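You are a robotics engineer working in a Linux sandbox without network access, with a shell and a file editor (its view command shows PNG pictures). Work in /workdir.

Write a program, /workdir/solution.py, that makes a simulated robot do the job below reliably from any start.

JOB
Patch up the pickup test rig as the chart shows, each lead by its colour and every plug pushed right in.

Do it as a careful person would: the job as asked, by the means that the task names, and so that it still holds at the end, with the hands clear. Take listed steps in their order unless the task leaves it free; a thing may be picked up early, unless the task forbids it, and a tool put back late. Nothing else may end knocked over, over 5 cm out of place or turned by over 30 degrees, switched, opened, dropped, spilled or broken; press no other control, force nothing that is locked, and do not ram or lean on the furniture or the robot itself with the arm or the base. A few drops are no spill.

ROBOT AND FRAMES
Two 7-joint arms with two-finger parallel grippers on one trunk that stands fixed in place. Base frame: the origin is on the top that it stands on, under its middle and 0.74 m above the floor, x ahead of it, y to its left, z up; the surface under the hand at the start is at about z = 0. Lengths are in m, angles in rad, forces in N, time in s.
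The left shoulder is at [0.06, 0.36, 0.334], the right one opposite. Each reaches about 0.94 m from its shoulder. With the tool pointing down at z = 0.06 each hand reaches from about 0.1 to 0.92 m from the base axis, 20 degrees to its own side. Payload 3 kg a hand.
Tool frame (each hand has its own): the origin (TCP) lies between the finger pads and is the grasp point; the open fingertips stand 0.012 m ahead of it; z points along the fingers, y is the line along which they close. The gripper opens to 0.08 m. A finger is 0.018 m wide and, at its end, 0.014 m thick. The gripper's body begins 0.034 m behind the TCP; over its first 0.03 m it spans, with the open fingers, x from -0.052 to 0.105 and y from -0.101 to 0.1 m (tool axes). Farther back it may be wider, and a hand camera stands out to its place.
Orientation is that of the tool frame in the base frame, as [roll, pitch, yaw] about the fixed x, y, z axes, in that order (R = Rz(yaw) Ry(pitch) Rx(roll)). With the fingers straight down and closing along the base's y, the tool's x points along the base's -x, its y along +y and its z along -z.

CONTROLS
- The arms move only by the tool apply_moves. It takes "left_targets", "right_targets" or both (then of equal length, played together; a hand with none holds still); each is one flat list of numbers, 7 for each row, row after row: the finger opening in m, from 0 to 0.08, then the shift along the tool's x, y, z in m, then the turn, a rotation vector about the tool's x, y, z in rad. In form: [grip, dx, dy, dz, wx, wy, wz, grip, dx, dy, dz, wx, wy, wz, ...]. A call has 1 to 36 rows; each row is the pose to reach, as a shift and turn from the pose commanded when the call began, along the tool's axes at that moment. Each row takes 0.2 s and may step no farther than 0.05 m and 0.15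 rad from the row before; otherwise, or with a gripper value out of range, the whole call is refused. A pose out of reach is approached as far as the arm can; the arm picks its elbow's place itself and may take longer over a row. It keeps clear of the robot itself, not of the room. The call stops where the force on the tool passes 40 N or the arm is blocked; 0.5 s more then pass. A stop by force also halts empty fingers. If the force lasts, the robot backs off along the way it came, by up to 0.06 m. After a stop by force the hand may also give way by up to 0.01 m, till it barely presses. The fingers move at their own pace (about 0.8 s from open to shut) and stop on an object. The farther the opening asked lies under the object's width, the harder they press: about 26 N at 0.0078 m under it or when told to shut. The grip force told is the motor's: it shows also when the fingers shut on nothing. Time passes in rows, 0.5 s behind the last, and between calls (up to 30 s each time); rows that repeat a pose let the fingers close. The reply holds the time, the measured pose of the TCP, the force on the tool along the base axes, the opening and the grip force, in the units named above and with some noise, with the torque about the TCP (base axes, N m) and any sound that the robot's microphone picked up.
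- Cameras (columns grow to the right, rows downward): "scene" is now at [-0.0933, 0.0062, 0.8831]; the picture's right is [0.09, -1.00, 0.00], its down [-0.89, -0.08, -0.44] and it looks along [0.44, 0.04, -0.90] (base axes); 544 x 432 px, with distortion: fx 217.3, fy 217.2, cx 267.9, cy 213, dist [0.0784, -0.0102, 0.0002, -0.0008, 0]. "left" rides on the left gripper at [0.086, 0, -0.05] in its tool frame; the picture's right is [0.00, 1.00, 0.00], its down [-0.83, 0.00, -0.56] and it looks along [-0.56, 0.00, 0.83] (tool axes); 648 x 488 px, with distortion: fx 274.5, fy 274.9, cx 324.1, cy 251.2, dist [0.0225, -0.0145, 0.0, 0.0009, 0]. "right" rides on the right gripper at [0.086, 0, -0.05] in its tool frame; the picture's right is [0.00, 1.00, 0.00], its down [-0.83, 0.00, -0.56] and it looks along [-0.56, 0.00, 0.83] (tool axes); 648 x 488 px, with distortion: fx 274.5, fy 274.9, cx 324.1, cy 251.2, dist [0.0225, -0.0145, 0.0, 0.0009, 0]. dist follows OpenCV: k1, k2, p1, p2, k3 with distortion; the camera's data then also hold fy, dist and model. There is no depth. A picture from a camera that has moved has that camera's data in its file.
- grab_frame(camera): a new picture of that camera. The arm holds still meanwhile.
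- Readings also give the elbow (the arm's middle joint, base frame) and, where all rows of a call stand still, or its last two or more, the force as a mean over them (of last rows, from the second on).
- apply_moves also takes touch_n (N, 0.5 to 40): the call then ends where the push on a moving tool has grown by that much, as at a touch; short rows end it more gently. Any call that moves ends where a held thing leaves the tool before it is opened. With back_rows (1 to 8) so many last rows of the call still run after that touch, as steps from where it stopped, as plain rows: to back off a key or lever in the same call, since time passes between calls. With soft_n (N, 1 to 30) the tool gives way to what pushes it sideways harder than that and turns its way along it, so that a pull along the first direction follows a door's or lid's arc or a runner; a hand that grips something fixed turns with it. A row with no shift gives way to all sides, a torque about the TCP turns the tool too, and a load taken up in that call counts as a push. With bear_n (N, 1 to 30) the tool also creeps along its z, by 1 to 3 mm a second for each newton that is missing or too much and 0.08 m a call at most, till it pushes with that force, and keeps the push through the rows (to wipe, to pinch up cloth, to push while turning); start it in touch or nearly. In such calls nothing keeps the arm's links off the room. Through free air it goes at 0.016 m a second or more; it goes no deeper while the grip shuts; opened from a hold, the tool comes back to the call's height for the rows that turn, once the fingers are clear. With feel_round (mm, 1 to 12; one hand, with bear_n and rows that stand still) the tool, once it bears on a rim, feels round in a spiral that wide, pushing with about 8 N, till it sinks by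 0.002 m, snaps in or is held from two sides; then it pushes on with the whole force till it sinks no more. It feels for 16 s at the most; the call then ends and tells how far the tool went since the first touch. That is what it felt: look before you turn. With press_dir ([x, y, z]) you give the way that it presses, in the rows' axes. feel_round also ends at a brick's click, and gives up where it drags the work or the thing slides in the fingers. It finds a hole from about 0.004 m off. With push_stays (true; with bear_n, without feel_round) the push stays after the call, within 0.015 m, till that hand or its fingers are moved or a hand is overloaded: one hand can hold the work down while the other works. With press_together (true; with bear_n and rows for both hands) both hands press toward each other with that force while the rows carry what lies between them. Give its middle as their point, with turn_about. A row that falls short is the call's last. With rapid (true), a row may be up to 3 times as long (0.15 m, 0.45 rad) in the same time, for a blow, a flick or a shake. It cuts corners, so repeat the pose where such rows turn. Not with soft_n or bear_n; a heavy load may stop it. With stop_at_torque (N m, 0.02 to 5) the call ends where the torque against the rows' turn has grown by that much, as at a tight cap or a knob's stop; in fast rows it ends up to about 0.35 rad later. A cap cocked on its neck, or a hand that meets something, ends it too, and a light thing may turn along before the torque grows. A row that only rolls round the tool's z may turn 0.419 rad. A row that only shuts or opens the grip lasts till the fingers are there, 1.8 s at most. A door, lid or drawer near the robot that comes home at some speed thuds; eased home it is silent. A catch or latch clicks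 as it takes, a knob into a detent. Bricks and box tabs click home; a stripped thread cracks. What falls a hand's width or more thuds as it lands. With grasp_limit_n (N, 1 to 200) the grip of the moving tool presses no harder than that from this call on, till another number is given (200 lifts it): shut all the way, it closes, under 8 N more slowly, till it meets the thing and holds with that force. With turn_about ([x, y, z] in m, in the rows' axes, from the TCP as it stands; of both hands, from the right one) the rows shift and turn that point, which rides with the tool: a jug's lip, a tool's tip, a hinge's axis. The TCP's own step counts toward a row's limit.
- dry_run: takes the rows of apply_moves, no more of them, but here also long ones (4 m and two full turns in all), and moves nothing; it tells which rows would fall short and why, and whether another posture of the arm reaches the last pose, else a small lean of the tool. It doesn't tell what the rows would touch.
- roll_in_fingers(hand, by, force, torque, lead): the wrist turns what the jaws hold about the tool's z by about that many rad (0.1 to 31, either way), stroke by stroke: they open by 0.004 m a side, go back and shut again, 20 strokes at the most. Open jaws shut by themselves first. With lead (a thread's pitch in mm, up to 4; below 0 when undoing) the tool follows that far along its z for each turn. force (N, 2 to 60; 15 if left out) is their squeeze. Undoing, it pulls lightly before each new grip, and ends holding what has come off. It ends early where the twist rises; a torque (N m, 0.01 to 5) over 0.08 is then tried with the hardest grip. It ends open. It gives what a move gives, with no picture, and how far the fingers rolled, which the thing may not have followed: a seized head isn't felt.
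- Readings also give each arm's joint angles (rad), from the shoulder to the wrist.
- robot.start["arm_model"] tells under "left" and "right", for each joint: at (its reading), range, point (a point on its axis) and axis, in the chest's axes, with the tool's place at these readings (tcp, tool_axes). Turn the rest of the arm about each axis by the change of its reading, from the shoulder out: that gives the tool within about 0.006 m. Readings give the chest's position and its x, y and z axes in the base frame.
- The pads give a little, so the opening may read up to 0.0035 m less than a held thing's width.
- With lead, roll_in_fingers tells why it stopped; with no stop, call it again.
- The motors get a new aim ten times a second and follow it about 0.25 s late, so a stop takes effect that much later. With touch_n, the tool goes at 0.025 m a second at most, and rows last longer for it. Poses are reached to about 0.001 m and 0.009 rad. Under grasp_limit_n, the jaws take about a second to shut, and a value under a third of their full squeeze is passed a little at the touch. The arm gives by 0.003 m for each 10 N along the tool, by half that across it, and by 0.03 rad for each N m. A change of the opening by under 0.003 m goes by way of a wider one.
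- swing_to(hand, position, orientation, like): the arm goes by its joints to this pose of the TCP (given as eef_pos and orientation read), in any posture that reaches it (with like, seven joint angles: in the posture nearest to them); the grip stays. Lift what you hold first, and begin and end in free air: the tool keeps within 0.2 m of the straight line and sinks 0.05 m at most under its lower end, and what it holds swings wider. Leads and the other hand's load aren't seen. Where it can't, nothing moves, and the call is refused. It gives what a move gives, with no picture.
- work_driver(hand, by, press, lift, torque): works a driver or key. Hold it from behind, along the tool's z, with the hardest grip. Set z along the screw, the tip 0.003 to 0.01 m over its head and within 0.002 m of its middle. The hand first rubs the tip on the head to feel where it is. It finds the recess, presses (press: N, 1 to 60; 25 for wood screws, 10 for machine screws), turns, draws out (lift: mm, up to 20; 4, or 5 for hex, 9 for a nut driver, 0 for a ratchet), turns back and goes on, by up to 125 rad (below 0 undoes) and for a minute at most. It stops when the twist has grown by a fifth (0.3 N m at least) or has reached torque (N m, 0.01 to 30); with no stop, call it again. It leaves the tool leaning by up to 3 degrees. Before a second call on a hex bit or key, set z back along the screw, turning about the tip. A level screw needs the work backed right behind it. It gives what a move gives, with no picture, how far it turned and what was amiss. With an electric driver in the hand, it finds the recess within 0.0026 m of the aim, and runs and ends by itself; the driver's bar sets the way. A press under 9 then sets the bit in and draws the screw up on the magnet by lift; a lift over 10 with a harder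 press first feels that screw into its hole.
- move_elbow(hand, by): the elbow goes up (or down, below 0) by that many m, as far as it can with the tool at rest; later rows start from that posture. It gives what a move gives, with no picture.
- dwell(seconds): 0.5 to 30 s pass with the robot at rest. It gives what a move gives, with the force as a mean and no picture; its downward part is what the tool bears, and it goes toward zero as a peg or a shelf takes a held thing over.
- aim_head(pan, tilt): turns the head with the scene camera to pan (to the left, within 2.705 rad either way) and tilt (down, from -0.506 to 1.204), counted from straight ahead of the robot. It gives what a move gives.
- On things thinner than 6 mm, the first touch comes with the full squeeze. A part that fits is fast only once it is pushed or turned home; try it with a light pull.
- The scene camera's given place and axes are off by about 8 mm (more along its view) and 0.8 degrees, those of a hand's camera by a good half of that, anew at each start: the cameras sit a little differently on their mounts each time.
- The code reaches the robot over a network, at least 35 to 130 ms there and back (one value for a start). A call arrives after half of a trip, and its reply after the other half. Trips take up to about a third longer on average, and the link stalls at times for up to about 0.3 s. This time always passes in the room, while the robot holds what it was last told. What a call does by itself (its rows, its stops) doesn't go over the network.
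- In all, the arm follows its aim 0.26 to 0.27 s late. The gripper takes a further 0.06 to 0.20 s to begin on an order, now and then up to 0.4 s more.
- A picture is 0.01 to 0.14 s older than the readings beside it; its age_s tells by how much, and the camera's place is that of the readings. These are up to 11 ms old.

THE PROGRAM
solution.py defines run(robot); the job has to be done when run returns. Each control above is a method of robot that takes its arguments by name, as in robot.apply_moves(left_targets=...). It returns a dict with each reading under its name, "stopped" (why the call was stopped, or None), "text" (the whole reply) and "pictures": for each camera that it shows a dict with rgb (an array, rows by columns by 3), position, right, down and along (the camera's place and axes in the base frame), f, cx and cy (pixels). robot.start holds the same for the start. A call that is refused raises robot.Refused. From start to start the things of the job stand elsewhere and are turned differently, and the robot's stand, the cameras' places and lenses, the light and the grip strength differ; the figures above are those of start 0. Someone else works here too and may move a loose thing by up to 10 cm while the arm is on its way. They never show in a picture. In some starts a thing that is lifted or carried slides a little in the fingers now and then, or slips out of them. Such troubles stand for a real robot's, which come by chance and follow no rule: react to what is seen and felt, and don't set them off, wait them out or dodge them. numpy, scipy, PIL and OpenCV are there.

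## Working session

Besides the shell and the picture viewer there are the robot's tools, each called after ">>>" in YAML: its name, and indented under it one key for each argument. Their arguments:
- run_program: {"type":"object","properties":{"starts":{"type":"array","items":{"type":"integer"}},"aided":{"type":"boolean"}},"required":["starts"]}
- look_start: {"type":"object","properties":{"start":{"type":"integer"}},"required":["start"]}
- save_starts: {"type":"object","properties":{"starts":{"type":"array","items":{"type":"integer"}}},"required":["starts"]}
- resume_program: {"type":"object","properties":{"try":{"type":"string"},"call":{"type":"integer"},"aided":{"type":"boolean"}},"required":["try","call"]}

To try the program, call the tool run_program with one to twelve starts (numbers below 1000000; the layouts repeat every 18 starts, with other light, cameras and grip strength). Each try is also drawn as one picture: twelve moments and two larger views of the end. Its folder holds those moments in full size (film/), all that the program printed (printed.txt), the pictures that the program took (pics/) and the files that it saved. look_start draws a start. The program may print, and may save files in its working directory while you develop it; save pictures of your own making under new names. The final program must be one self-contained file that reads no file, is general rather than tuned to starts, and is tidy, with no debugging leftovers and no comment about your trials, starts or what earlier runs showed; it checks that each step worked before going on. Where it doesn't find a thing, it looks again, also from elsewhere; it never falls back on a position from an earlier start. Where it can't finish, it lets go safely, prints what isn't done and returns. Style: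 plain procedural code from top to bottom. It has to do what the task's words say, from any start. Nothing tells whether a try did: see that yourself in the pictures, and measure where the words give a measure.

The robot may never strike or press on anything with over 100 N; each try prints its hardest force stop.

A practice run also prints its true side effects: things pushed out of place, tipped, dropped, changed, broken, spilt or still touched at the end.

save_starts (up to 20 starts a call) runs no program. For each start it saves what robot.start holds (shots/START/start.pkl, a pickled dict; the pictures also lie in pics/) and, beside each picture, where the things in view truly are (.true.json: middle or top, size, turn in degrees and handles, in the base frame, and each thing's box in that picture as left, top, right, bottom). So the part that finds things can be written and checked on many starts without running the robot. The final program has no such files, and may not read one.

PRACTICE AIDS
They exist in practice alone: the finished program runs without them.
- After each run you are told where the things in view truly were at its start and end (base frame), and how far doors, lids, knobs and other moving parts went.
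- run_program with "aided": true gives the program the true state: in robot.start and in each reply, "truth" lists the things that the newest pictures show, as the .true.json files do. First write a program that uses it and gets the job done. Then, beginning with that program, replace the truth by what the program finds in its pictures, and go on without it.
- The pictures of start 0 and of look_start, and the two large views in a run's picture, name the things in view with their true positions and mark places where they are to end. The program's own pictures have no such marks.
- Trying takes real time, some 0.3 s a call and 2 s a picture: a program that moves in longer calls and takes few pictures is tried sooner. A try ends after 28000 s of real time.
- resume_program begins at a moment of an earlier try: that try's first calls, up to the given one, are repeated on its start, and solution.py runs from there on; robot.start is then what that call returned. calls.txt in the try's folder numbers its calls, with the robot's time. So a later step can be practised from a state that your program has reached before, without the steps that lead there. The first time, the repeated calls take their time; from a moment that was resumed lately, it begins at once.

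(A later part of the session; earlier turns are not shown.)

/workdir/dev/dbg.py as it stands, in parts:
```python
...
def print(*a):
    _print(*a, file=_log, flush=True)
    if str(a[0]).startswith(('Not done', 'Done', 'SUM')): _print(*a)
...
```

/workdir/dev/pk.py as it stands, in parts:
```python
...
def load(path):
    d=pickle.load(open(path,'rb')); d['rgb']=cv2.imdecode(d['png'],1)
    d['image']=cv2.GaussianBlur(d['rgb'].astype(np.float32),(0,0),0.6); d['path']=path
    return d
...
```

>>> run_program:
  starts: [1,3,4,5,6,7,8,9,11,12,15,10]
  aided: true

```text
start 1: the program ran to its end; ended at 387 s after 275 calls; force stops 0; side effects: none; picture: runs/011_start1/film.png
truly, at the start (base frame, m): red patch lead middle [0.273, -0.014, 0.003]; red jack plug middle [0.393, -0.044, 0.007], turned 65.0 degrees; red jack plug middle [0.374, -0.086, 0.007], turned 65.0 degrees; blue patch lead middle [0.28, 0.189, 0.003]; blue jack plug middle [0.4, 0.22, 0.007], turned 94.0 degrees; blue jack plug middle [0.403, 0.174, 0.007], turned 94.0 degrees; green patch lead middle [0.292, -0.249, 0.003]; green jack plug middle [0.396, -0.182, 0.007], turned 112.0 degrees; green jack plug middle [0.413, -0.225, 0.007], turned 112.0 degrees; orange patch lead middle [0.278, 0.085, 0.003]; orange jack plug middle [0.398, 0.115, 0.007], turned 93.0 degrees; orange jack plug middle [0.401, 0.07, 0.007], turned 93.0 degrees; patch chart middle [0.686, 0.03, 0.133], turned -91.0 degrees
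truly, at the end (base frame, m): blue patch lead middle [0.351, 0.129, 0.016]; green patch lead middle [0.347, -0.021, 0.015]; green jack plug middle [0.466, 0.018, 0.03], turned 90.0 degrees; green jack plug middle [0.466, -0.051, 0.03], turned 90.0 degrees; orange patch lead middle [0.354, -0.144, 0.018]; orange jack plug middle [0.466, -0.174, 0.03], turned 90.0 degrees; orange jack plug middle [0.466, -0.097, 0.03], turned 90.0 degrees; pickup leaflet middle [0.579, -0.61, 0.133], turned -90.0 degrees; patch chart middle [0.686, 0.03, 0.133], turned -91.0 degrees; red scrap tray middle [0.33, -0.415, 0.014], turned -90.0 degrees; new copper coil middle [0.3, -0.785, 0.006], turned -82.0 degrees; pickup baseplate middle [0.38, -0.81, 0.009], turned -94.0 degrees; cream pickup cover middle [0.445, -0.82, 0.009], turned -87.0 degrees
Done: every plug is right in.

start 3: the program ran to its end; ended at 374 s after 268 calls; force stops 0; side effects: none; picture: runs/011_start3/film.png
truly, at the start (base frame, m): red patch lead middle [0.265, -0.026, 0.003]; red jack plug middle [0.383, 0.011, 0.007], turned 97.0 degrees; red jack plug middle [0.389, -0.034, 0.007], turned 97.0 degrees; blue patch lead middle [0.264, 0.177, 0.003]; blue jack plug middle [0.378, 0.225, 0.007], turned 102.0 degrees; blue jack plug middle [0.388, 0.18, 0.007], turned 102.0 degrees; green patch lead middle [0.287, -0.209, 0.003]; green jack plug middle [0.388, -0.138, 0.007], turned 114.0 degrees; green jack plug middle [0.407, -0.18, 0.007], turned 114.0 degrees; orange patch lead middle [0.254, 0.038, 0.003]; orange jack plug middle [0.362, 0.1, 0.007], turned 109.0 degrees; orange jack plug middle [0.377, 0.056, 0.007], turned 109.0 degrees; patch chart middle [0.686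, 0.02, 0.133], turned -90.0 degrees; red scrap tray middle [0.33, -0.415, 0.014], turned -90.0 degrees
truly, at the end (base frame, m): blue patch lead middle [0.351, 0.13, 0.015]; green patch lead middle [0.354, -0.015, 0.016]; green jack plug middle [0.466, -0.051, 0.03], turned 90.0 degrees; green jack plug middle [0.466, 0.018, 0.03], turned 90.0 degrees; orange patch lead middle [0.347, -0.132, 0.015]; orange jack plug middle [0.467, -0.097, 0.03], turned 90.0 degrees; orange jack plug middle [0.466, -0.174, 0.03], turned 90.0 degrees; pickup leaflet middle [0.579, -0.61, 0.133], turned -90.0 degrees; patch chart middle [0.686, 0.02, 0.133], turned -90.0 degrees; red scrap tray middle [0.33, -0.415, 0.014], turned -90.0 degrees; new copper coil middle [0.3, -0.785, 0.006], turned -82.0 degrees; pickup baseplate middle [0.38, -0.81, 0.009], turned -94.0 degrees; cream pickup cover middle [0.445, -0.82, 0.009], turned -87.0 degrees
Done: every plug is right in.

start 4: the program ran to its end; ended at 378 s after 270 calls; force stops 0; side effects: none; picture: runs/011_start4/film.png
truly, at the start (base frame, m): red patch lead middle [0.253, 0.028, 0.003]; red jack plug middle [0.375, 0.008, 0.007], turned 70.0 degrees; red jack plug middle [0.359, -0.035, 0.007], turned 70.0 degrees; blue patch lead middle [0.268, 0.223, 0.003]; blue jack plug middle [0.392, 0.214, 0.007], turned 75.0 degrees; blue jack plug middle [0.38, 0.17, 0.007], turned 75.0 degrees; green patch lead middle [0.291, -0.227, 0.003]; green jack plug middle [0.38, -0.142, 0.007], turned 123.0 degrees; green jack plug middle [0.405, -0.18, 0.007], turned 123.0 degrees; orange patch lead middle [0.255, 0.123, 0.003]; orange jack plug middle [0.379, 0.121, 0.007], turned 78.0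 degrees; orange jack plug middle [0.369, 0.076, 0.007], turned 78.0 degrees; patch chart middle [0.685, -0.031, 0.133], turned -90.0 degrees; red scrap tray middle [0.33, -0.415, 0.014], turned -90.0 degrees
truly, at the end (base frame, m): blue patch lead middle [0.351, 0.129, 0.016]; green patch lead middle [0.347, -0.013, 0.016]; green jack plug middle [0.466, 0.018, 0.03], turned 90.0 degrees; green jack plug middle [0.466, -0.051, 0.03], turned 90.0 degrees; orange patch lead middle [0.347, -0.133, 0.015]; orange jack plug middle [0.466, -0.097, 0.03], turned 90.0 degrees; orange jack plug middle [0.466, -0.174, 0.03], turned 90.0 degrees; pickup leaflet middle [0.579, -0.61, 0.133], turned -90.0 degrees; patch chart middle [0.685, -0.031, 0.133], turned -90.0 degrees; red scrap tray middle [0.33, -0.415, 0.014], turned -90.0 degrees; new copper coil middle [0.3, -0.785, 0.006], turned -82.0 degrees; pickup baseplate middle [0.38, -0.81, 0.009], turned -94.0 degrees; cream pickup cover middle [0.445, -0.82, 0.009], turned -87.0 degrees
Done: every plug is right in.

start 5: the program ran to its end; ended at 404 s after 275 calls; force stops 0; side effects: none; picture: runs/011_start5/film.png
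truly, at the start (base frame, m): red patch lead middle [0.279, -0.039, 0.003]; red jack plug middle [0.401, -0.018, 0.007], turned 88.0 degrees; red jack plug middle [0.4, -0.064, 0.007], turned 88.0 degrees; blue patch lead middle [0.227, 0.184, 0.003]; blue jack plug middle [0.343, 0.224, 0.007], turned 99.0 degrees; blue jack plug middle [0.35, 0.179, 0.007], turned 99.0 degrees; green patch lead middle [0.251, -0.132, 0.003]; green jack plug middle [0.373, -0.116, 0.007], turned 87.0 degrees; green jack plug middle [0.371, -0.162, 0.007], turned 87.0 degrees; orange patch lead middle [0.265, 0.084, 0.003]; orange jack plug middle [0.388, 0.068, 0.007], turned 72.0 degrees; orange jack plug middle [0.374, 0.025, 0.007], turned 72.0 degrees; patch chart middle [0.686, 0.02, 0.133], turned -90.0 degrees
truly, at the end (base frame, m): blue patch lead middle [0.351, 0.129, 0.015]; green patch lead middle [0.354, -0.012, 0.017]; green jack plug middle [0.466, -0.051, 0.03], turned 90.0 degrees; green jack plug middle [0.466, 0.018, 0.03], turned 90.0 degrees; orange patch lead middle [0.347, -0.132, 0.015]; orange jack plug middle [0.466, -0.097, 0.03], turned 90.0 degrees; orange jack plug middle [0.466, -0.174, 0.03], turned 90.0 degrees; pickup leaflet middle [0.579, -0.61, 0.133], turned -90.0 degrees; patch chart middle [0.686, 0.02, 0.133], turned -90.0 degrees; red scrap tray middle [0.33, -0.415, 0.014], turned -90.0 degrees; new copper coil middle [0.3, -0.785, 0.006], turned -82.0 degrees; pickup baseplate middle [0.38, -0.81, 0.009], turned -94.0 degrees; cream pickup cover middle [0.445, -0.82, 0.009], turned -87.0 degrees
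Done: every plug is right in.

start 6: the program ran to its end; ended at 988 s after 1473 calls; force stops 0; side effects: none; picture: runs/011_start6/film.png
truly, at the start (base frame, m): red patch lead middle [0.207, -0.054, 0.005]; red jack plug middle [0.332, -0.083, 0.007], turned 68.0 degrees; red jack plug middle [0.288, -0.148, 0.007], turned 52.0 degrees; blue patch lead middle [0.214, 0.15, 0.003]; blue jack plug middle [0.336, 0.172, 0.007], turned 90.0 degrees; blue jack plug middle [0.336, 0.126, 0.007], turned 90.0 degrees; green patch lead middle [0.246, -0.317, 0.003]; green jack plug middle [0.344, -0.242, 0.007], turned 117.0 degrees; green jack plug middle [0.365, -0.283, 0.007], turned 117.0 degrees; orange patch lead middle [0.247, -0.014, 0.005]; orange jack plug middle [0.368, 0.027, 0.007], turned 100.0 degrees; orange jack plug middle [0.368, -0.031, 0.007], turned 96.0 degrees; patch chart middle [0.636, -0.03, 0.133], turned -90.0 degrees; pickup leaflet middle [0.529, -0.66, 0.133], turned -90.0 degrees; red scrap tray middle [0.28, -0.465, 0.014], turned -90.0 degrees
truly, at the end (base frame, m): red patch lead middle [0.214, 0.303, 0.004]; red jack plug middle [0.317, 0.37, 0.007], turned 110.0 degrees; red jack plug middle [0.326, 0.342, 0.007], turned 125.0 degrees; blue patch lead middle [0.3, 0.079, 0.016]; blue jack plug middle [0.416, 0.15, 0.03], turned 90.0 degrees; blue jack plug middle [0.416, 0.012, 0.03], turned 90.0 degrees; green patch lead middle [0.297, -0.07, 0.015]; green jack plug middle [0.416, -0.032, 0.03], turned 90.0 degrees; green jack plug middle [0.416, -0.101, 0.03], turned 90.0 degrees; orange patch lead middle [0.311, -0.207, 0.026]; orange jack plug middle [0.416, -0.224, 0.03], turned -90.0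 degrees; orange jack plug middle [0.416, -0.147, 0.03], turned -89.0 degrees; pickup leaflet middle [0.529, -0.66, 0.133], turned -90.0 degrees; red scrap tray middle [0.28, -0.465, 0.014], turned -90.0 degrees; cream pickup cover middle [0.395, -0.87, 0.009], turned -87.0 degrees; new copper coil middle [0.25, -0.835, 0.006], turned -82.0 degrees
Not done (too many tries went wrong): red to plank NECK, red to selector A

start 7: the program ran to its end; ended at 443 s after 351 calls; force stops 0; side effects: none; picture: runs/011_start7/film.png
truly, at the start (base frame, m): red patch lead middle [0.238, -0.035, 0.007]; red jack plug middle [0.359, -0.048, 0.007], turned -92.0 degrees; red jack plug middle [0.342, -0.083, 0.008], turned -122.0 degrees; blue patch lead middle [0.238, 0.255, 0.003]; blue jack plug middle [0.351, 0.205, 0.007], turned 55.0 degrees; blue jack plug middle [0.325, 0.167, 0.007], turned 56.0 degrees; green patch lead middle [0.217, -0.109, 0.003]; green jack plug middle [0.34, -0.123, 0.007], turned 73.0 degrees; green jack plug middle [0.326, -0.167, 0.007], turned 73.0 degrees; orange patch lead middle [0.236, 0.034, 0.003]; orange jack plug middle [0.344, 0.079, 0.007], turned 97.0 degrees; orange jack plug middle [0.364, 0.044, 0.007], turned 104.0 degrees; patch chart middle [0.686, 0.02, 0.133], turned -90.0 degrees; red scrap tray middle [0.33, -0.415, 0.014], turned -90.0 degrees
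truly, at the end (base frame, m): red patch lead middle [0.357, 0.197, 0.019]; red jack plug middle [0.466, 0.106, 0.03], turned -90.0 degrees; red jack plug middle [0.466, 0.29, 0.03], turned -90.0 degrees; blue patch lead middle [0.351, 0.129, 0.015]; blue jack plug middle [0.466, 0.2, 0.03], turned 90.0 degrees; blue jack plug middle [0.466, 0.062, 0.03], turned 90.0 degrees; green patch lead middle [0.354, -0.01, 0.017]; green jack plug middle [0.466, -0.051, 0.03], turned 90.0 degrees; green jack plug middle [0.466, 0.018, 0.03], turned 90.0 degrees; orange patch lead middle [0.347, -0.132, 0.015]; orange jack plug middle [0.466, -0.097, 0.03], turned 90.0 degrees; orange jack plug middle [0.466, -0.174, 0.03], turned 90.0 degrees; pickup leaflet middle [0.579, -0.61, 0.133], turned -90.0 degrees; patch chart middle [0.686, 0.02, 0.133], turned -90.0 degrees; red scrap tray middle [0.33, -0.415, 0.014], turned -90.0 degrees; new copper coil middle [0.3, -0.785, 0.006], turned -82.0 degrees
Done: every plug is right in.

start 8: the program ran to its end; ended at 378 s after 275 calls; force stops 0; side effects: none; picture: runs/011_start8/film.png
truly, at the start (base frame, m): red patch lead middle [0.258, -0.06, 0.003]; red jack plug middle [0.38, -0.044, 0.007], turned 86.0 degrees; red jack plug middle [0.377, -0.09, 0.007], turned 87.0 degrees; blue patch lead middle [0.27, 0.192, 0.003]; blue jack plug middle [0.39, 0.222, 0.007], turned 93.0 degrees; blue jack plug middle [0.392, 0.176, 0.007], turned 93.0 degrees; green patch lead middle [0.23, -0.151, 0.003]; green jack plug middle [0.353, -0.158, 0.007], turned 76.0 degrees; green jack plug middle [0.342, -0.203, 0.007], turned 76.0 degrees; orange patch lead middle [0.248, 0.014, 0.003]; orange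 jack plug middle [0.366, 0.052, 0.007], turned 97.0 degrees; orange jack plug middle [0.371, 0.006, 0.007], turned 97.0 degrees; patch chart middle [0.689, 0.018, 0.133], turned -90.0 degrees
truly, at the end (base frame, m): red jack plug middle [0.466, 0.106, 0.03], turned 90.0 degrees; blue patch lead middle [0.351, 0.129, 0.016]; blue jack plug middle [0.466, 0.062, 0.03], turned 90.0 degrees; green patch lead middle [0.347, -0.022, 0.015]; green jack plug middle [0.466, 0.018, 0.03], turned 90.0 degrees; green jack plug middle [0.466, -0.051, 0.03], turned 90.0 degrees; orange patch lead middle [0.353, -0.139, 0.017]; orange jack plug middle [0.466, -0.174, 0.03], turned 90.0 degrees; orange jack plug middle [0.466, -0.097, 0.03], turned 90.0 degrees; pickup leaflet middle [0.579, -0.61, 0.133], turned -90.0 degrees; patch chart middle [0.689, 0.018, 0.133], turned -90.0 degrees; red scrap tray middle [0.33, -0.415, 0.014], turned -90.0 degrees; new copper coil middle [0.3, -0.785, 0.006], turned -82.0 degrees; pickup baseplate middle [0.38, -0.81, 0.009], turned -94.0 degrees; cream pickup cover middle [0.445, -0.82, 0.009], turned -87.0 degrees
Done: every plug is right in.

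start 9: the program ran to its end; ended at 399 s after 280 calls; force stops 0; side effects: none; picture: runs/011_start9/film.png
truly, at the start (base frame, m): red patch lead middle [0.255, -0.018, 0.003]; red jack plug middle [0.379, -0.023, 0.007], turned 77.0 degrees; red jack plug middle [0.368, -0.067, 0.007], turned 77.0 degrees; blue patch lead middle [0.248, 0.215, 0.003]; blue jack plug middle [0.372, 0.219, 0.007], turned 82.0 degrees; blue jack plug middle [0.365, 0.174, 0.007], turned 82.0 degrees; green patch lead middle [0.276, -0.121, 0.003]; green jack plug middle [0.387, -0.175, 0.007], turned 54.0 degrees; green jack plug middle [0.36, -0.212, 0.007], turned 54.0 degrees; orange patch lead middle [0.284, 0.089, 0.003]; orange jack plug middle [0.403, 0.123, 0.007], turned 95.0 degrees; orange jack plug middle [0.407, 0.077, 0.007], turned 95.0 degrees; patch chart middle [0.686, 0.02, 0.133], turned -90.0 degrees
truly, at the end (base frame, m): red patch lead middle [0.366, 0.199, 0.025]; blue patch lead middle [0.351, 0.13, 0.016]; blue jack plug middle [0.466, 0.062, 0.03], turned 90.0 degrees; green patch lead middle [0.347, -0.014, 0.015]; green jack plug middle [0.466, 0.018, 0.03], turned 90.0 degrees; green jack plug middle [0.466, -0.051, 0.03], turned 90.0 degrees; orange patch lead middle [0.347, -0.132, 0.014]; orange jack plug middle [0.466, -0.097, 0.03], turned 90.0 degrees; orange jack plug middle [0.466, -0.174, 0.03], turned 90.0 degrees; pickup leaflet middle [0.579, -0.61, 0.133], turned -90.0 degrees; patch chart middle [0.686, 0.02, 0.133], turned -90.0 degrees; red scrap tray middle [0.33, -0.415, 0.014], turned -90.0 degrees; new copper coil middle [0.3, -0.785, 0.006], turned -82.0 degrees; pickup baseplate middle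 [0.38, -0.81, 0.009], turned -94.0 degrees; cream pickup cover middle [0.445, -0.82, 0.009], turned -87.0 degrees
Done: every plug is right in.

start 11: the program ran to its end; ended at 415 s after 288 calls; force stops 0; side effects: none; picture: runs/011_start11/film.png
truly, at the start (base frame, m): red patch lead middle [0.26, -0.045, 0.003]; red jack plug middle [0.383, -0.031, 0.007], turned 86.0 degrees; red jack plug middle [0.379, -0.077, 0.007], turned 86.0 degrees; blue patch lead middle [0.267, 0.22, 0.003]; blue jack plug middle [0.39, 0.223, 0.007], turned 81.0 degrees; blue jack plug middle [0.383, 0.177, 0.007], turned 81.0 degrees; green patch lead middle [0.262, -0.194, 0.003]; green jack plug middle [0.377, -0.151, 0.007], turned 100.0 degrees; green jack plug middle [0.385, -0.196, 0.007], turned 100.0 degrees; orange patch lead middle [0.259, 0.05, 0.003]; orange jack plug middle [0.381, 0.068, 0.007], turned 87.0 degrees; orange jack plug middle [0.379, 0.022, 0.007], turned 87.0 degrees; patch chart middle [0.686, 0.02, 0.133], turned -90.0 degrees
truly, at the end (base frame, m): red patch lead middle [0.368, 0.198, 0.024]; red jack plug middle [0.466, 0.106, 0.03], turned 90.0 degrees; blue patch lead middle [0.351, 0.129, 0.016]; blue jack plug middle [0.466, 0.2, 0.03], turned 90.0 degrees; blue jack plug middle [0.466, 0.062, 0.03], turned 90.0 degrees; green patch lead middle [0.355, -0.01, 0.017]; green jack plug middle [0.466, -0.051, 0.03], turned 90.0 degrees; green jack plug middle [0.466, 0.018, 0.03], turned 90.0 degrees; orange patch lead middle [0.347, -0.131, 0.015]; orange jack plug middle [0.466, -0.097, 0.03], turned 90.0 degrees; orange jack plug middle [0.466, -0.174, 0.03], turned 90.0 degrees; pickup leaflet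 middle [0.579, -0.61, 0.133], turned -90.0 degrees; patch chart middle [0.686, 0.02, 0.133], turned -90.0 degrees; red scrap tray middle [0.33, -0.415, 0.014], turned -90.0 degrees; new copper coil middle [0.3, -0.785, 0.006], turned -82.0 degrees; pickup baseplate middle [0.38, -0.81, 0.009], turned -94.0 degrees
Done: every plug is right in.

start 12: the program ran to its end; ended at 374 s after 260 calls; force stops 0; side effects: none; picture: runs/011_start12/film.png
truly, at the start (base frame, m): red patch lead middle [0.258, -0.108, 0.003]; red jack plug middle [0.338, -0.014, 0.007], turned 128.0 degrees; red jack plug middle [0.367, -0.051, 0.007], turned 128.0 degrees; blue patch lead middle [0.264, 0.205, 0.003]; blue jack plug middle [0.387, 0.216, 0.007], turned 84.0 degrees; blue jack plug middle [0.383, 0.17, 0.007], turned 84.0 degrees; green patch lead middle [0.259, -0.254, 0.003]; green jack plug middle [0.349, -0.17, 0.007], turned 122.0 degrees; green jack plug middle [0.373, -0.209, 0.007], turned 122.0 degrees; orange patch lead middle [0.263, 0.129, 0.003]; orange jack plug middle [0.387, 0.128, 0.007], turned 79.0 degrees; orange jack plug middle [0.378, 0.083, 0.007], turned 79.0 degrees; patch chart middle [0.686, 0.02, 0.133], turned -90.0 degrees
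truly, at the end (base frame, m): red patch lead middle [0.365, 0.199, 0.025]; red jack plug middle [0.466, 0.106, 0.03], turned 90.0 degrees; blue patch lead middle [0.351, 0.129, 0.016]; blue jack plug middle [0.466, 0.062, 0.03], turned 90.0 degrees; green patch lead middle [0.347, -0.014, 0.016]; green jack plug middle [0.466, 0.018, 0.03], turned 90.0 degrees; green jack plug middle [0.466, -0.051, 0.03], turned 90.0 degrees; orange patch lead middle [0.347, -0.132, 0.015]; orange jack plug middle [0.466, -0.097, 0.03], turned 90.0 degrees; orange jack plug middle [0.466, -0.174, 0.03], turned 90.0 degrees; pickup leaflet middle [0.579, -0.61, 0.133], turned -90.0 degrees; patch chart middle [0.686, 0.02, 0.133], turned -90.0 degrees; red scrap tray middle [0.33, -0.415, 0.014], turned -90.0 degrees; new copper coil middle [0.3, -0.785, 0.006], turned -82.0 degrees; pickup baseplate middle [0.38, -0.81, 0.009], turned -94.0 degrees; cream pickup cover middle [0.445, -0.82, 0.009], turned -87.0 degrees
Done: every plug is right in.

start 15: the program ran to its end; ended at 439 s after 296 calls; force stops 1, the hardest at 40 N; side effects: none; picture: runs/011_start15/film.png
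truly, at the start (base frame, m): red patch lead middle [0.252, -0.032, 0.006]; red jack plug middle [0.373, -0.05, 0.007], turned 74.0 degrees; red jack plug middle [0.363, -0.084, 0.007], turned 75.0 degrees; blue patch lead middle [0.269, 0.196, 0.003]; blue jack plug middle [0.389, 0.224, 0.007], turned 92.0 degrees; blue jack plug middle [0.391, 0.178, 0.007], turned 92.0 degrees; green patch lead middle [0.282, -0.222, 0.003]; green jack plug middle [0.399, -0.182, 0.007], turned 98.0 degrees; green jack plug middle [0.406, -0.228, 0.007], turned 98.0 degrees; orange patch lead middle [0.277, 0.012, 0.003]; orange jack plug middle [0.374, 0.087, 0.007], turned 111.0 degrees; orange jack plug middle [0.398, 0.044, 0.007], turned 119.0 degrees; patch chart middle [0.686, 0.02, 0.133], turned -90.0 degrees
truly, at the end (base frame, m): red patch lead middle [0.364, 0.2, 0.024]; blue patch lead middle [0.35, 0.129, 0.016]; blue jack plug middle [0.466, 0.062, 0.03], turned 90.0 degrees; green patch lead middle [0.347, -0.021, 0.015]; green jack plug middle [0.466, 0.018, 0.03], turned 90.0 degrees; green jack plug middle [0.466, -0.051, 0.03], turned 90.0 degrees; orange patch lead middle [0.354, -0.14, 0.018]; orange jack plug middle [0.466, -0.174, 0.03], turned 90.0 degrees; orange jack plug middle [0.466, -0.097, 0.03], turned 90.0 degrees; pickup leaflet middle [0.579, -0.61, 0.133], turned -90.0 degrees; patch chart middle [0.686, 0.02, 0.133], turned -90.0 degrees; red scrap tray middle [0.33, -0.415, 0.014], turned -90.0 degrees; new copper coil middle [0.3, -0.785, 0.006], turned -82.0 degrees; pickup baseplate middle [0.38, -0.81, 0.009], turned -94.0 degrees; cream pickup cover middle [0.445, -0.82, 0.009], turned -87.0 degrees
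Done: every plug is right in.

start 10: the program ran to its end; ended at 392 s after 263 calls; force stops 0; side effects: none; picture: runs/011_start10/film.png
truly, at the start (base frame, m): red patch lead middle [0.29, 0.286, 0.003]; red jack plug middle [0.407, 0.327, 0.007], turned 99.0 degrees; red jack plug middle [0.414, 0.282, 0.007], turned 99.0 degrees; blue patch lead middle [0.277, 0.553, 0.003]; blue jack plug middle [0.399, 0.573, 0.007], turned 89.0 degrees; blue jack plug middle [0.398, 0.527, 0.007], turned 89.0 degrees; green patch lead middle [0.279, 0.206, 0.003]; green jack plug middle [0.402, 0.193, 0.007], turned 73.0 degrees; green jack plug middle [0.389, 0.149, 0.007], turned 73.0 degrees; orange patch lead middle [0.284, 0.408, 0.003]; orange jack plug middle [0.39, 0.472, 0.007], turned 110.0 degrees; orange jack plug middle [0.406, 0.429, 0.007], turned 110.0 degrees; pickup leaflet middle [0.579, -0.26, 0.133], turned -90.0 degrees; patch chart middle [0.686, 0.37, 0.133], turned -90.0 degrees; red scrap tray middle [0.33, -0.065, 0.014], turned -90.0 degrees
truly, at the end (base frame, m): red patch lead middle [0.365, 0.549, 0.025]; red jack plug middle [0.466, 0.456, 0.03], turned 90.0 degrees; red jack plug middle [0.466, 0.64, 0.03], turned 91.0 degrees; blue patch lead middle [0.35, 0.479, 0.017]; blue jack plug middle [0.466, 0.55, 0.03], turned 90.0 degrees; blue jack plug middle [0.466, 0.412, 0.03], turned 90.0 degrees; green patch lead middle [0.346, 0.336, 0.016]; green jack plug middle [0.466, 0.368, 0.03], turned 90.0 degrees; green jack plug middle [0.466, 0.299, 0.03], turned 90.0 degrees; orange patch lead middle [0.347, 0.218, 0.015]; orange jack plug middle [0.466, 0.253, 0.03], turned 90.0 degrees; orange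 jack plug middle [0.466, 0.176, 0.03], turned 90.0 degrees; patch chart middle [0.686, 0.37, 0.133], turned -90.0 degrees; cream pickup cover middle [0.445, -0.47, 0.009], turned -87.0 degrees; pickup baseplate middle [0.38, -0.46, 0.009], turned -94.0 degrees; new copper coil middle [0.3, -0.435, 0.006], turned -82.0 degrees
Done: every plug is right in.
```

```bash
cd /workdir; python dev/lg.py 011_start6 | cut -c1-260 | head -24; python dev/lg.py 011_start{1,5,7,9,11,15} | cut -c1-260; cp dev/main.py dev/main_v3.py
```

```text
== 011_start6
 sw
#32 v010 red>0 (0.277 -0.139 y-38) L0.33 g:0.0 SHORT SHORT h(4,-7,-6.1) T20s sw
#64 v015 orange>6 (0.352 -0.037 y15) g:0.3 h(3,-9,-13.4) T20s sw
#91 v020 orange>7 (0.320 -0.064 y82) g:0.5 h(3,-9,-13.9) T20s sw
#118 v025 green>5 (0.352 -0.289 y30) L-0.01 SHORT g:0.0 h(4,-8,-6.9) T20s sw
#152 v030 green>4 (0.305 0.026 y52) g:0.0 h(4,-8,-4.7) T20s sw
#181 v035 blue>3 (0.321 0.127 y0) g:0.0 h(4,-7,-6.5) T20s
#206 v040 blue>1 (0.309 0.142 y52) g:0.0 h(4,-7,-6.5) T20s sw
#234 v045 red>2 (0.300 0.373 y52) g:4.0 SET_DOWN sw
#277 v049 red>2 (0.321 0.364 y45) g:4.0 SET_DOWN sw
#320 v053 POP red>0 (0.402 0.240 y0) L0.33 SHORT SHORT SHORT SHORT SHORT SHORT h(4,-9,-15.8) SHORT SHORT SHORT SHORT h(4,-9,-15.9) SHORT SHORT SHORT SHORT h(3,-8,-15.9) SHORT SHORT SHORT SHORT h(3,-8,-16.0) SHORT SHORT SHORT SHORT h(3,-8,-16.0) SHORT SHORT SHO
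#372 v061 red>0 (0.315 0.337 y37) g:NONE
#394 v064 red>0 (0.315 0.337 y37) g:NONE
#414 v067 TUG
#460 v070 red>0 (0.303 0.365 y22) L0.13 g:NONE
#467 v073 red>0 (0.314 0.337 y37) g:NONE
#487 v076 sw,077 TUG
#538 v080,081 red>0 (0.303 0.365 y22) L0.13 g:NONE
#550 v084,085,086 red>0 (0.314 0.335 y37) g:NONE
#576 v089,090 sw,091 TUG
#629 v094,095,096 red>0 (0.303 0.365 y22) L0.13 g:NONE
#646 v099,100,101 red>0 (0.314 0.335 y37) g:NONE
#670 v104,105,106 TUG
== 011_start1

#28 v010 red>0 (0.363 -0.080 y-30) L0.33 g:0.0 h(3,-8,-5.8) T20s sw
#63 v015 orange>6 (0.387 0.069 y7) g:0.3 h(3,-8,-13.6) T20s
#91 v020 orange>7 (0.340 0.046 y60) g:0.3 h(1,-8,-13.5) T20s sw
#121 v025 green>5 (0.400 -0.230 y22) L-0.01 g:0.0 h(3,-8,-6.3) T20s sw
#154 v030 green>4 (0.339 0.078 y60) g:0.0 h(4,-7,-6.5) T20s sw
#182 v035 blue>3 (0.389 0.174 y7) g:0.0 h(3,-7,-6.5) T20s
#210 v040 blue>1 (0.366 0.189 y52) g:0.0 h(4,-8,-3.6) T20s
#236 v045 red>2 (0.341 0.417 y60) g:0.0 T5@0.0136 h(2,-6,-6.4) T20s s0:0.25 s1:0.0 s2:0.25 s3:0.0 s4:0.25 s5:0.0 s6:-0.5 s7:-1.0
Done: every plug is right in. t=385.0 calls=273
== 011_start5

#28 v010 red>0 (0.387 -0.064 y0) L0.33 g:0.0 h(4,-8,-6.6) T8 h(4,-8,-6.7) T20s sw
#69 v016 green>5 (0.360 -0.115 y0) g:0.0 h(3,-8,-6.8) T20s
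#97 v021 green>4 (0.373 -0.165 y-45) g:0.0 h(4,-7,-7.6) T20s sw
#126 v026 orange>6 (0.375 0.073 y-15) L-0.26 g:0.3 h(3,-8,-13.4) T20s
#156 v031 orange>7 (0.375 -0.211 y-38) g:0.3 h(4,-8,-14.8) T20s
#183 v036 blue>3 (0.336 0.177 y7) g:0.0 h(2,-9,-6.8) T20s
#209 v041 blue>1 (0.340 0.210 y60) g:0.0 h(4,-8,-6.7) T20s sw
#237 v046 red>2 (0.345 0.418 y60) g:0.0 h(3,-8,-6.7) T20s s0:0.0 s1:-0.5 s2:-0.25 s3:-0.25 s4:-0.25 s5:-0.25 s6:-0.5 s7:-0.75
Done: every plug is right in. t=402.6 calls=273
== 011_start7

#29 v010 red>0 (0.331 -0.077 y-38) L0.33 g:2.4 h(-4,-8,-3.4) T8 h(-4,-8,-2.8) T8 h(-4,-8,-2.5) T20s sw
#76 v017 green>5 (0.322 -0.123 y-22) g:0.0 h(3,-8,-6.4) T20s
#101 v022 green>4 (0.334 -0.174 y-68) g:0.0 h(3,-7,-6.7) T20s sw
#128 v027 orange>6 (0.330 0.077 y7) L-0.26 g:0.3 h(2,-8,-13.8) T20s
#159 v032 orange>7 (0.340 -0.228 y-60) g:0.3 h(2,-10,-13.9) T20s sw
#187 v037 blue>3 (0.315 0.173 y-38) g:0.0 h(4,-8,-7.0) T20s sw
#214 v042 blue>1 (0.358 0.196 y52) g:0.0 h(4,-8,-6.7) T20s sw
#242 v047 red>2 (0.308 0.410 y97) g:4.0 SET_DOWN sw
#311 v051 red>2 (0.377 0.413 y52) g:0.0 h(4,-8,-7.0) T20s s0:0.0 s1:0.0 s2:0.0 s3:0.0 s4:0.25 s5:0.0 s6:0.0 s7:-0.25
Done: every plug is right in. t=441.8 calls=349
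== 011_start9

#29 v010 red>0 (0.354 -0.064 y-15) L0.33 g:0.0 h(4,-8,-6.3) T8 h(4,-8,-6.3) T20s sw
#68 v016 green>4 (0.376 -0.166 y-38) g:0.0 h(4,-8,-7.1) T20s
#94 v021 green>5 (0.327 -0.144 y-68) g:0.0 h(4,-9,-6.7) T20s sw
#124 v026 orange>6 (0.388 0.122 y7) L-0.26 g:0.3 h(3,-8,-14.1) T20s
#155 v031 orange>7 (0.342 -0.228 y-60) g:0.3 h(3,-8,-14.5) T20s
#183 v036 blue>3 (0.351 0.176 y-8) g:0.0 h(0,-7,-7.0) T20s
#211 v041 blue>1 (0.361 0.200 y52) g:0.0 T5@0.0136 h(4,-8,-6.5) T20s sw
#241 v046 red>2 (0.352 0.419 y52) g:0.0 h(4,-8,-6.7) T20s s0:0.25 s1:-0.25 s2:0.0 s3:0.25 s4:0.25 s5:0.25 s6:-0.25 s7:0.75
Done: every plug is right in. t=397.7 calls=278
== 011_start11
 sw
#32 v010 red>0 (0.366 -0.077 y-8) L0.33 g:0.0 h(4,-7,-6.3) T20s sw
#66 v015 green>5 (0.364 -0.153 y15) g:0.0 h(4,-8,-6.8) T20s
#94 v020 green>4 (0.361 -0.171 y-53) g:0.0 h(3,-9,-6.8) T20s sw
#123 v025 orange>6 (0.367 0.068 y0) L-0.26 g:0.3 h(3,-10,-13.3) T20s
#156 v030 orange>7 (0.345 -0.226 y-53) g:0.3 h(1,-9,-14.1) T20s
#182 v035 blue>3 (0.370 0.179 y-8) g:0.0 T5@0.0135 h(5,-7,-6.3) T20s
#209 v040 blue>1 (0.361 0.188 y52) g:0.0 h(4,-9,-6.9) T8 h(4,-9,-6.8) T20s
#242 v046 red>2 (0.366 0.407 y45) g:0.0 T5@0.0136 h(4,-6,-6.3) T8 h(4,-6,-5.8) T20s s0:-0.25 s1:-0.25 s2:0.0 s3:-0.25 s4:0.0 s5:-0.25 s6:-0.5 s7:0.25
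Done: every plug is right in. t=412.1 calls=286
== 011_start15

#29 v010 red>0 (0.348 -0.080 y-15) L0.33 g:0.2 h(4,-8,-6.5) T8 h(4,-8,-6.2) T20s sw
#69 v016 orange>6 (0.385 0.035 y30) g:0.3 h(4,-9,-13.3) T20s
#94 v021 orange>7 (0.345 0.042 y60) g:0.3 h(4,-9,-13.2) T20s sw
#123 v026 green>5 (0.392 -0.230 y7) L-0.01 g:0.0 h(4,-7,-6.7) T20s sw
#156 v031 green>4 (0.369 0.069 y45) g:0.0 h(4,-8,-6.6) T20s
#183 v036 blue>3 (0.376 0.177 y0) g:0.0 h(4,-8,-6.6) T20s
#211 v041 blue>1 (0.358 0.189 y52) g:0.0 h(6,-9,-6.7) T20s sw
#239 v046 red>2 (0.346 0.422 y60) g:0.0 STOP(stopped in row 1 (left hand): the force on the tool passed its limit a  ['stops ) PICK-NONE sw
#257 v050 red>2 (0.346 0.422 y60) g:0.3 h(-2,-6,-6.8) T20s s0:0.0 s1:0.25 s2:0.25 s3:0.5 s4:1.0 s5:0.75 s6:0.25 s7:0.75
Done: every plug is right in. t=436.9 calls=294
```

```bash
cd /workdir && show(){ awk -v a=$2 -v b=$3 '/^    #/{n=substr($1,2)+0} n>=a&&n<=b' runs/$1/log.txt | cut -c1-${4:-230}; }; show 011_start6 236 276 | grep -v "^fit\|^spot\|view" | awk '!/dry/ || c++%5==0'; echo S15; show 011_start15 245 253;  python - <<'E'
import pickle,numpy as np
s=pickle.load(open('/workdir/shots/6/start.pkl','rb')); m=s['arm_model']['left']
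print(m if not isinstance(m,dict) else {k:v for k,v in m.items()})
E
```

```text
    #236 348.3 l n11 [0.3761, 0.3471, 0.1161] F [-0.5, -0.1, -0.5] g 0.0799 q [ 0.6 -0.  -0.6  2.7 -0.   0.8  0. ]    
    #238 349.7 l n4 [0.3055, 0.4006, 0.116] F [-0.8, -0.8, 0.2] g 0.0799 q [ 0.5 -0.2 -0.7  2.9 -0.3  0.8  0.1]    
examine [1.02, 1.02] [0.9s]
plan_grasps ['0.0'] [1.5s]
    dry left hand would fall short: row 6, 7, 8, 9, 10 (row 6: the arm would meet the robot's body; short by 0.004 m and 0.105 rad; another posture of the arm reaches the last pose)
    dry left hand would fall short: row 5, 6, 7, 8, 9 (row 5: joint 4 at its end (1 is at the shoulder); short by 0.006 m and 0.14 rad; another posture of the arm reaches the last pose)
    dry left hand would fall short: row 8, 9, 10, 11, 12, 13 (row 8: the arm would meet the robot's body; short by 0.004 m and 0.14 rad; another posture of the arm reaches the last pose)
    dry left hand would fall short: row 3, 4, 5, 6 (row 3: the arm would meet the robot's body; short by 0.006 m and 0.105 rad; another posture of the arm reaches the last pose)
    dry left hand would fall short: row 7, 8, 9, 10, 11, 12, 13, 14, 15 (row 7: joint 4 at its end (1 is at the shoulder); short by 0.003 m and 0.122 rad; another posture of the arm reaches the last pose)
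reachable_grasp cost 4.00 [0.2999 0.3712 0.0155] yaw 48 lean -0.3 open 0.029 [0.1s]
    #263 357.1 l n10 [0.2999, 0.3718, 0.0673] F [0.7, -0.5, -0.9] g 0.0287 q [-0.8 -0.1  0.8  3.   0.6  0.5  0.2]    
    #265 358.2 l n1 [0.3004, 0.3717, 0.0461] F [-0.3, 0.2, -0.4] g 0.0287 q [-0.8  0.1  0.8  3.   0.5  0.3  0.3]    
    #266 360.0 l n6 [0.3, 0.371, 0.0181] F [-1.1, -1.1, 0.6] g 0.0287 q [-0.7  0.2  0.6  3.   0.3  0.2  0.4] 5   
    #267 361.2 l n3 [0.2996, 0.3706, 0.0158] F [0.2, -0.2, -0.5] g 0.0287 q [-0.7  0.3  0.6  3.   0.3  0.2  0.4] 5   
    #268 362.4 l n1 [0.2996, 0.3706, 0.0157] F [-0.3, 0.1, -0.6] g 0.0118 q [-0.7  0.3  0.6  3.   0.3  0.2  0.4]    
pick (0.0045 -0.0000 -0.0067 y0 p17.2) [0.3s]
free_spot (-0.11, np.float64(0.3450000000000006)) [0.1s]
    #269 363.5 l n1 [0.2999, 0.3716, 0.045] F [-0.4, -0.5, -0.8] g 0.0118 q [-0.9  0.1  0.8  3.   0.5  0.3  0.3]    
    #270 365.7 l n8 [0.3138, 0.3573, 0.0451] F [-0.4, -0.4, 0.1] g 0.0118 q [-0.7  0.1  0.6  3.  -0.2  0.4  0.1]    
    #271 367.4 l n6 [0.3139, 0.3574, 0.0166] F [-0.2, 0.2, 0.6] g 0.0118 q [-0.6  0.3  0.5  2.9 -0.5  0.3  0.4] 4   
    #272 368.4 l n1 [0.3139, 0.3573, 0.0167] F [0.0, -0.2, 0.1] g 0.0239 q [-0.6  0.3  0.5  2.9 -0.5  0.3  0.4]    
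    #273 369.2 l n1 [0.3224, 0.3575, 0.0452] F [0.1, -0.4, -1.0] g 0.0239 q [-0.8  0.1  0.7  2.9 -0.3  0.4  0.2]    
    #274 370.2 l n2 [0.3225, 0.3571, 0.1209] F [-1.0, -0.3, -0.2] g 0.0239 q [-0.7 -0.3  0.8  2.9  0.3  0.8 -0.2]    
set_down None [0.0s]
    #275 372.9 l n11 [0.3366, 0.0334, 0.2902] F [0.0, 0.5, -0.1] g 0.0801 q [-0.4 -0.3  1.1  2.3  0.5  1.4  0.4]    
    #276 376.0 swing [0.3369, 0.0327, 0.29] [0.998, -0.143, -0.236, 2.316, 0.253, 1.267, 0.653] None
S15
    #246 369.9 l n12 [0.3434, 0.4167, 0.0641] F [-0.2, 0.5, -0.4] g 0.0287 q [-2.2 -0.2  2.4  3.   1.1 -0.   0. ]    
    view v049 pick
    #248 371.5 l n2 [0.3439, 0.4172, 0.0437] F [-0.4, 1.0, 0.0] g 0.0287 q [-2.5 -0.3  2.7  2.8  1.6 -0.  -0.5]    
    #249 373.3 l n6 [0.3434, 0.417, 0.0157] F [0.3, 0.3, -0.6] g 0.0287 q [-2.3 -0.5  2.5  2.8  1.9  0.2 -0.6] 5   
    #250 374.6 l n3 [0.3435, 0.4171, 0.014] F [0.2, -0.5, 0.6] g 0.0287 q [-2.2 -0.5  2.5  2.8  1.9  0.2 -0.6] 5   
    #251 375.4 l n1 [0.3434, 0.417, 0.0137] F [0.3, 0.2, 0.8] g 0.0438 q [-2.2 -0.5  2.5  2.8  1.9  0.2 -0.6]  stopped in row 1 (left hand): the force on the tool passed its limit a  ['stops so far:1, the hardest at 40 N']
pick None [0.4s]
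    #252 376.3 l n1 [0.3433, 0.417, 0.0135] F [-1.0, -0.8, -0.5] g 0.0235 q [-2.2 -0.5  2.5  2.8  1.9  0.2 -0.6]    ['stops so far:1, the hardest at 40 N']
    #253 377.2 l n1 [0.3418, 0.4145, 0.0434] F [-0.5, 0.3, 0.3] g 0.0235 q [-2.1 -0.3  2.4  2.9  1.7  0.1 -0.4]    ['stops so far:1, the hardest at 40 N']
{'at': [-0.07959, -0.1576, 0.47962, 2.34764, 0.09006, 0.93602, 0.34139], 'range': [[-2.86234, 2.86234], [-1.72788, 1.72788], [-2.86234, 2.86234], [0.10472, 3.03687], [-2.86234, 2.86234], [-0.57596, 3.12414], [-3.64774, 2.07694]], 'point': [[0.06, 0.36, 0.0], [0.06, 0.36, 0.0], [0.0106, 0.3561, 0.3121], [0.0856, 0.3239, 0.3236], [0.4204, 0.197, 0.162], [0.4204, 0.197, 0.162], [0.5033, 0.1676, 0.055]], 'axis': [[0.0, 0.0, -1.0], [-0.0795, 0.9968, 0.0], [0.1565, 0.0125, -0.9876], [0.3837, 0.9206, 0.0724], [-0.7587, 0.2696, 0.5931], [0.3348, 0.9423, 0.0], [0.0001, -0.0001, 1.0]], 'slides': [False, False, False, False, False, False, False], 'tcp': [0.5033, 0.1676, -0.045], 'tool_axes': [[-1.0, 0.0, 0.0001], [0.0, 1.0, 0.0001], [-0.0001, 0.0001, -1.0]]}
```

```bash
cd /workdir && for r in 011_start5 011_start7 011_start9 011_start11 011_start15; do echo $r; grep -n -B1 -A7 "\] 8 stopped" runs/$r/log.txt | grep -v "view\|^--" | sed 's/q \[[^]]*\]//; s/stopped in row \([0-9]*\).*/ROW\1/' | cut -c1-130 | head -8; done; grep -h "\] 8 " runs/011_start{1,3}/log.txt | sed 's/q \[[^]]*\]//' | cut -c1-110
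```

```text
011_start5
61-    #54 77.8 l n2 [0.4136, 0.29, 0.0386] F [-0.8, -0.1, -0.6] g 0.0119     
62:    #55 79.3 l n5 [0.4206, 0.2898, 0.0385] F [-0.8, -0.3, 1.3] g 0.0119  8 ROW4
63-    #56 80.3 l n2 [0.398, 0.2895, 0.0382] F [0.1, 0.1, 0.0] g 0.0119     
64-    #57 82.5 l n7 [0.3544, 0.2908, 0.087] F [-0.2, 0.4, 0.0] g 0.0119     
66-measure_hold (0.0039 0.0006 -0.0077 y0 p-6.7) [0.6s]
67-    #59 85.4 l n7 [0.4077, 0.2892, 0.0376] F [-1.2, -0.3, 0.3] g 0.0119     
68-    #60 86.4 l n2 [0.4141, 0.2895, 0.0384] F [-0.6, 0.3, 1.0] g 0.0119     
69-    #61 87.4 l n2 [0.4128, 0.2901, 0.0382] F [-0.2, -0.5, -0.6] g 0.0119     
011_start7
62-    #55 77.9 l n2 [0.4222, 0.2902, 0.0382] F [-0.7, -1.1, 0.3] g 0.012     
63:    #56 79.3 l n5 [0.4291, 0.2903, 0.0376] F [-0.3, 0.2, -0.1] g 0.012  8 ROW4
64-    #57 80.3 l n2 [0.4066, 0.2895, 0.0385] F [0.7, -0.3, 0.5] g 0.012     
65-    #58 82.3 l n7 [0.3542, 0.2899, 0.0857] F [-0.3, -0.5, -0.5] g 0.0116     
67-measure_hold (-0.0039 0.0001 -0.0077 y-0 p-2.8) [0.5s]
68-    #60 84.9 l n7 [0.4135, 0.2898, 0.0384] F [0.2, -0.4, 0.1] g 0.0116     
69-    #61 85.9 l n2 [0.4202, 0.2899, 0.039] F [-0.1, 0.0, -0.7] g 0.0116     
70-    #62 86.9 l n2 [0.422, 0.2902, 0.0378] F [0.2, -0.2, 0.1] g 0.0116     
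011_start9
61-    #54 75.8 l n2 [0.4124, 0.2896, 0.0373] F [0.6, 0.2, 0.1] g 0.0118     
62:    #55 77.3 l n5 [0.4188, 0.2898, 0.0367] F [-1.8, -0.1, 0.3] g 0.0118  8 ROW4
63-    #56 78.3 l n2 [0.3978, 0.2914, 0.0385] F [0.2, 0.0, -0.6] g 0.0118     
64-    #57 80.5 l n7 [0.3531, 0.2908, 0.0851] F [-0.6, 0.7, -0.6] g 0.0118     
66-measure_hold (0.0040 0.0000 -0.0084 y-0 p-6.3) [0.6s]
67-    #59 83.2 l n7 [0.4045, 0.2902, 0.038] F [0.1, 0.9, 0.6] g 0.0118     
68-    #60 84.3 l n2 [0.4122, 0.2905, 0.0378] F [-1.2, -0.7, -0.4] g 0.0118     
69-    #61 85.9 l n5 [0.4306, 0.2905, 0.0378] F [-3.1, 0.6, 1.7] g 0.0118  8   
011_start11
302-    #229 334.2 l n2 [0.4128, 0.2003, 0.0385] F [0.1, 0.4, -0.2] g 0.0115     
303:    #230 335.7 l n5 [0.42, 0.2008, 0.0386] F [0.2, -1.9, 0.3] g 0.0115  8 ROW4
304-    #231 336.8 l n2 [0.3962, 0.2003, 0.0393] F [0.4, -0.6, 0.0] g 0.0115     
305-    #232 338.8 l n7 [0.3521, 0.1978, 0.0879] F [0.8, -1.2, -0.4] g 0.0115     
307-measure_hold (0.0040 -0.0005 -0.0093 y-0 p-6.8) [0.6s]
308-    #234 341.5 l n7 [0.4045, 0.2007, 0.0379] F [-0.5, -0.6, 0.9] g 0.0115     
309-    #235 342.6 l n2 [0.4124, 0.2014, 0.0387] F [-0.6, 0.6, 0.1] g 0.0115     
310-    #236 343.6 l n2 [0.4131, 0.1994, 0.0394] F [0.4, -0.4, 0.1] g 0.0115     
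011_start15
61-    #54 78.7 l n2 [0.4135, 0.2895, 0.0363] F [0.9, 0.6, 0.4] g 0.0119     
62:    #55 80.2 l n5 [0.4204, 0.2902, 0.0363] F [-0.4, -1.2, 1.0] g 0.012  8 ROW4
63-    #56 81.2 l n2 [0.3976, 0.2899, 0.0372] F [0.2, -0.2, -0.1] g 0.012     
64-    #57 83.4 l n7 [0.3544, 0.2897, 0.0853] F [1.0, 0.6, -0.5] g 0.012     
66-measure_hold (0.0038 -0.0001 -0.0077 y-0 p-6.2) [0.6s]
67-    #59 86.3 l n7 [0.4052, 0.2887, 0.0362] F [-0.7, -0.5, 0.8] g 0.0119     
68-    #60 87.3 l n2 [0.4124, 0.2884, 0.037] F [-0.7, -0.3, 0.3] g 0.0119     
69-    #61 88.4 l n2 [0.4133, 0.2897, 0.0368] F [-0.3, 0.2, 0.1] g 0.0119     
    #56 77.5 l n5 [0.4309, 0.29, 0.0377] F [-3.5, 0.3, 1.6] g 0.0118  8   
    #86 118.9 l n5 [0.4282, -0.0971, 0.0372] F [-3.3, 0.8, 1.5] g 0.0119  8   
    #114 159.2 l n5 [0.4311, -0.174, 0.0386] F [-3.7, 0.9, 2.9] g 0.0116  8   
    #147 211.8 l n5 [0.4302, -0.0513, 0.0385] F [-3.9, 1.5, 1.0] g 0.0116  8   
    #175 252.1 l n5 [0.4311, 0.0176, 0.0375] F [-3.5, 1.5, 0.3] g 0.012  8   
    #205 291.5 l n5 [0.4319, 0.062, 0.0372] F [-2.5, 1.3, 0.1] g 0.0121  8   
    #231 327.3 l n5 [0.4316, 0.2, 0.0386] F [-3.4, 0.4, 0.7] g 0.0119  8   
    #258 369.5 l n5 [0.4331, 0.1059, 0.0362] F [-2.7, 0.8, 3.0] g 0.0118  8   
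    #54 75.8 l n5 [0.4283, 0.2904, 0.0363] F [-4.7, -1.5, 0.5] g 0.0123  8   
    #82 115.3 l n5 [0.4303, -0.0502, 0.0359] F [-3.8, -2.2, 0.1] g 0.0122  8   
    #108 152.7 l n5 [0.4291, 0.018, 0.0355] F [-4.7, 1.9, 2.0] g 0.0121  8   
    #141 202.3 l n5 [0.4287, -0.0966, 0.0373] F [-3.9, -0.4, 0.8] g 0.0123  8   
    #168 240.7 l n5 [0.427, -0.1735, 0.0378] F [-3.1, 0.2, 1.6] g 0.0121  8   
    #196 277.5 l n5 [0.4272, 0.0623, 0.0351] F [-5.4, -1.3, 0.8] g 0.0119  8   
    #223 314.5 l n5 [0.4298, 0.2004, 0.0367] F [-3.2, -0.6, 0.5] g 0.012  8   
    #251 357.0 l n5 [0.4295, 0.106, 0.0358] F [-4.4, 1.6, 0.1] g 0.0122  8   
```

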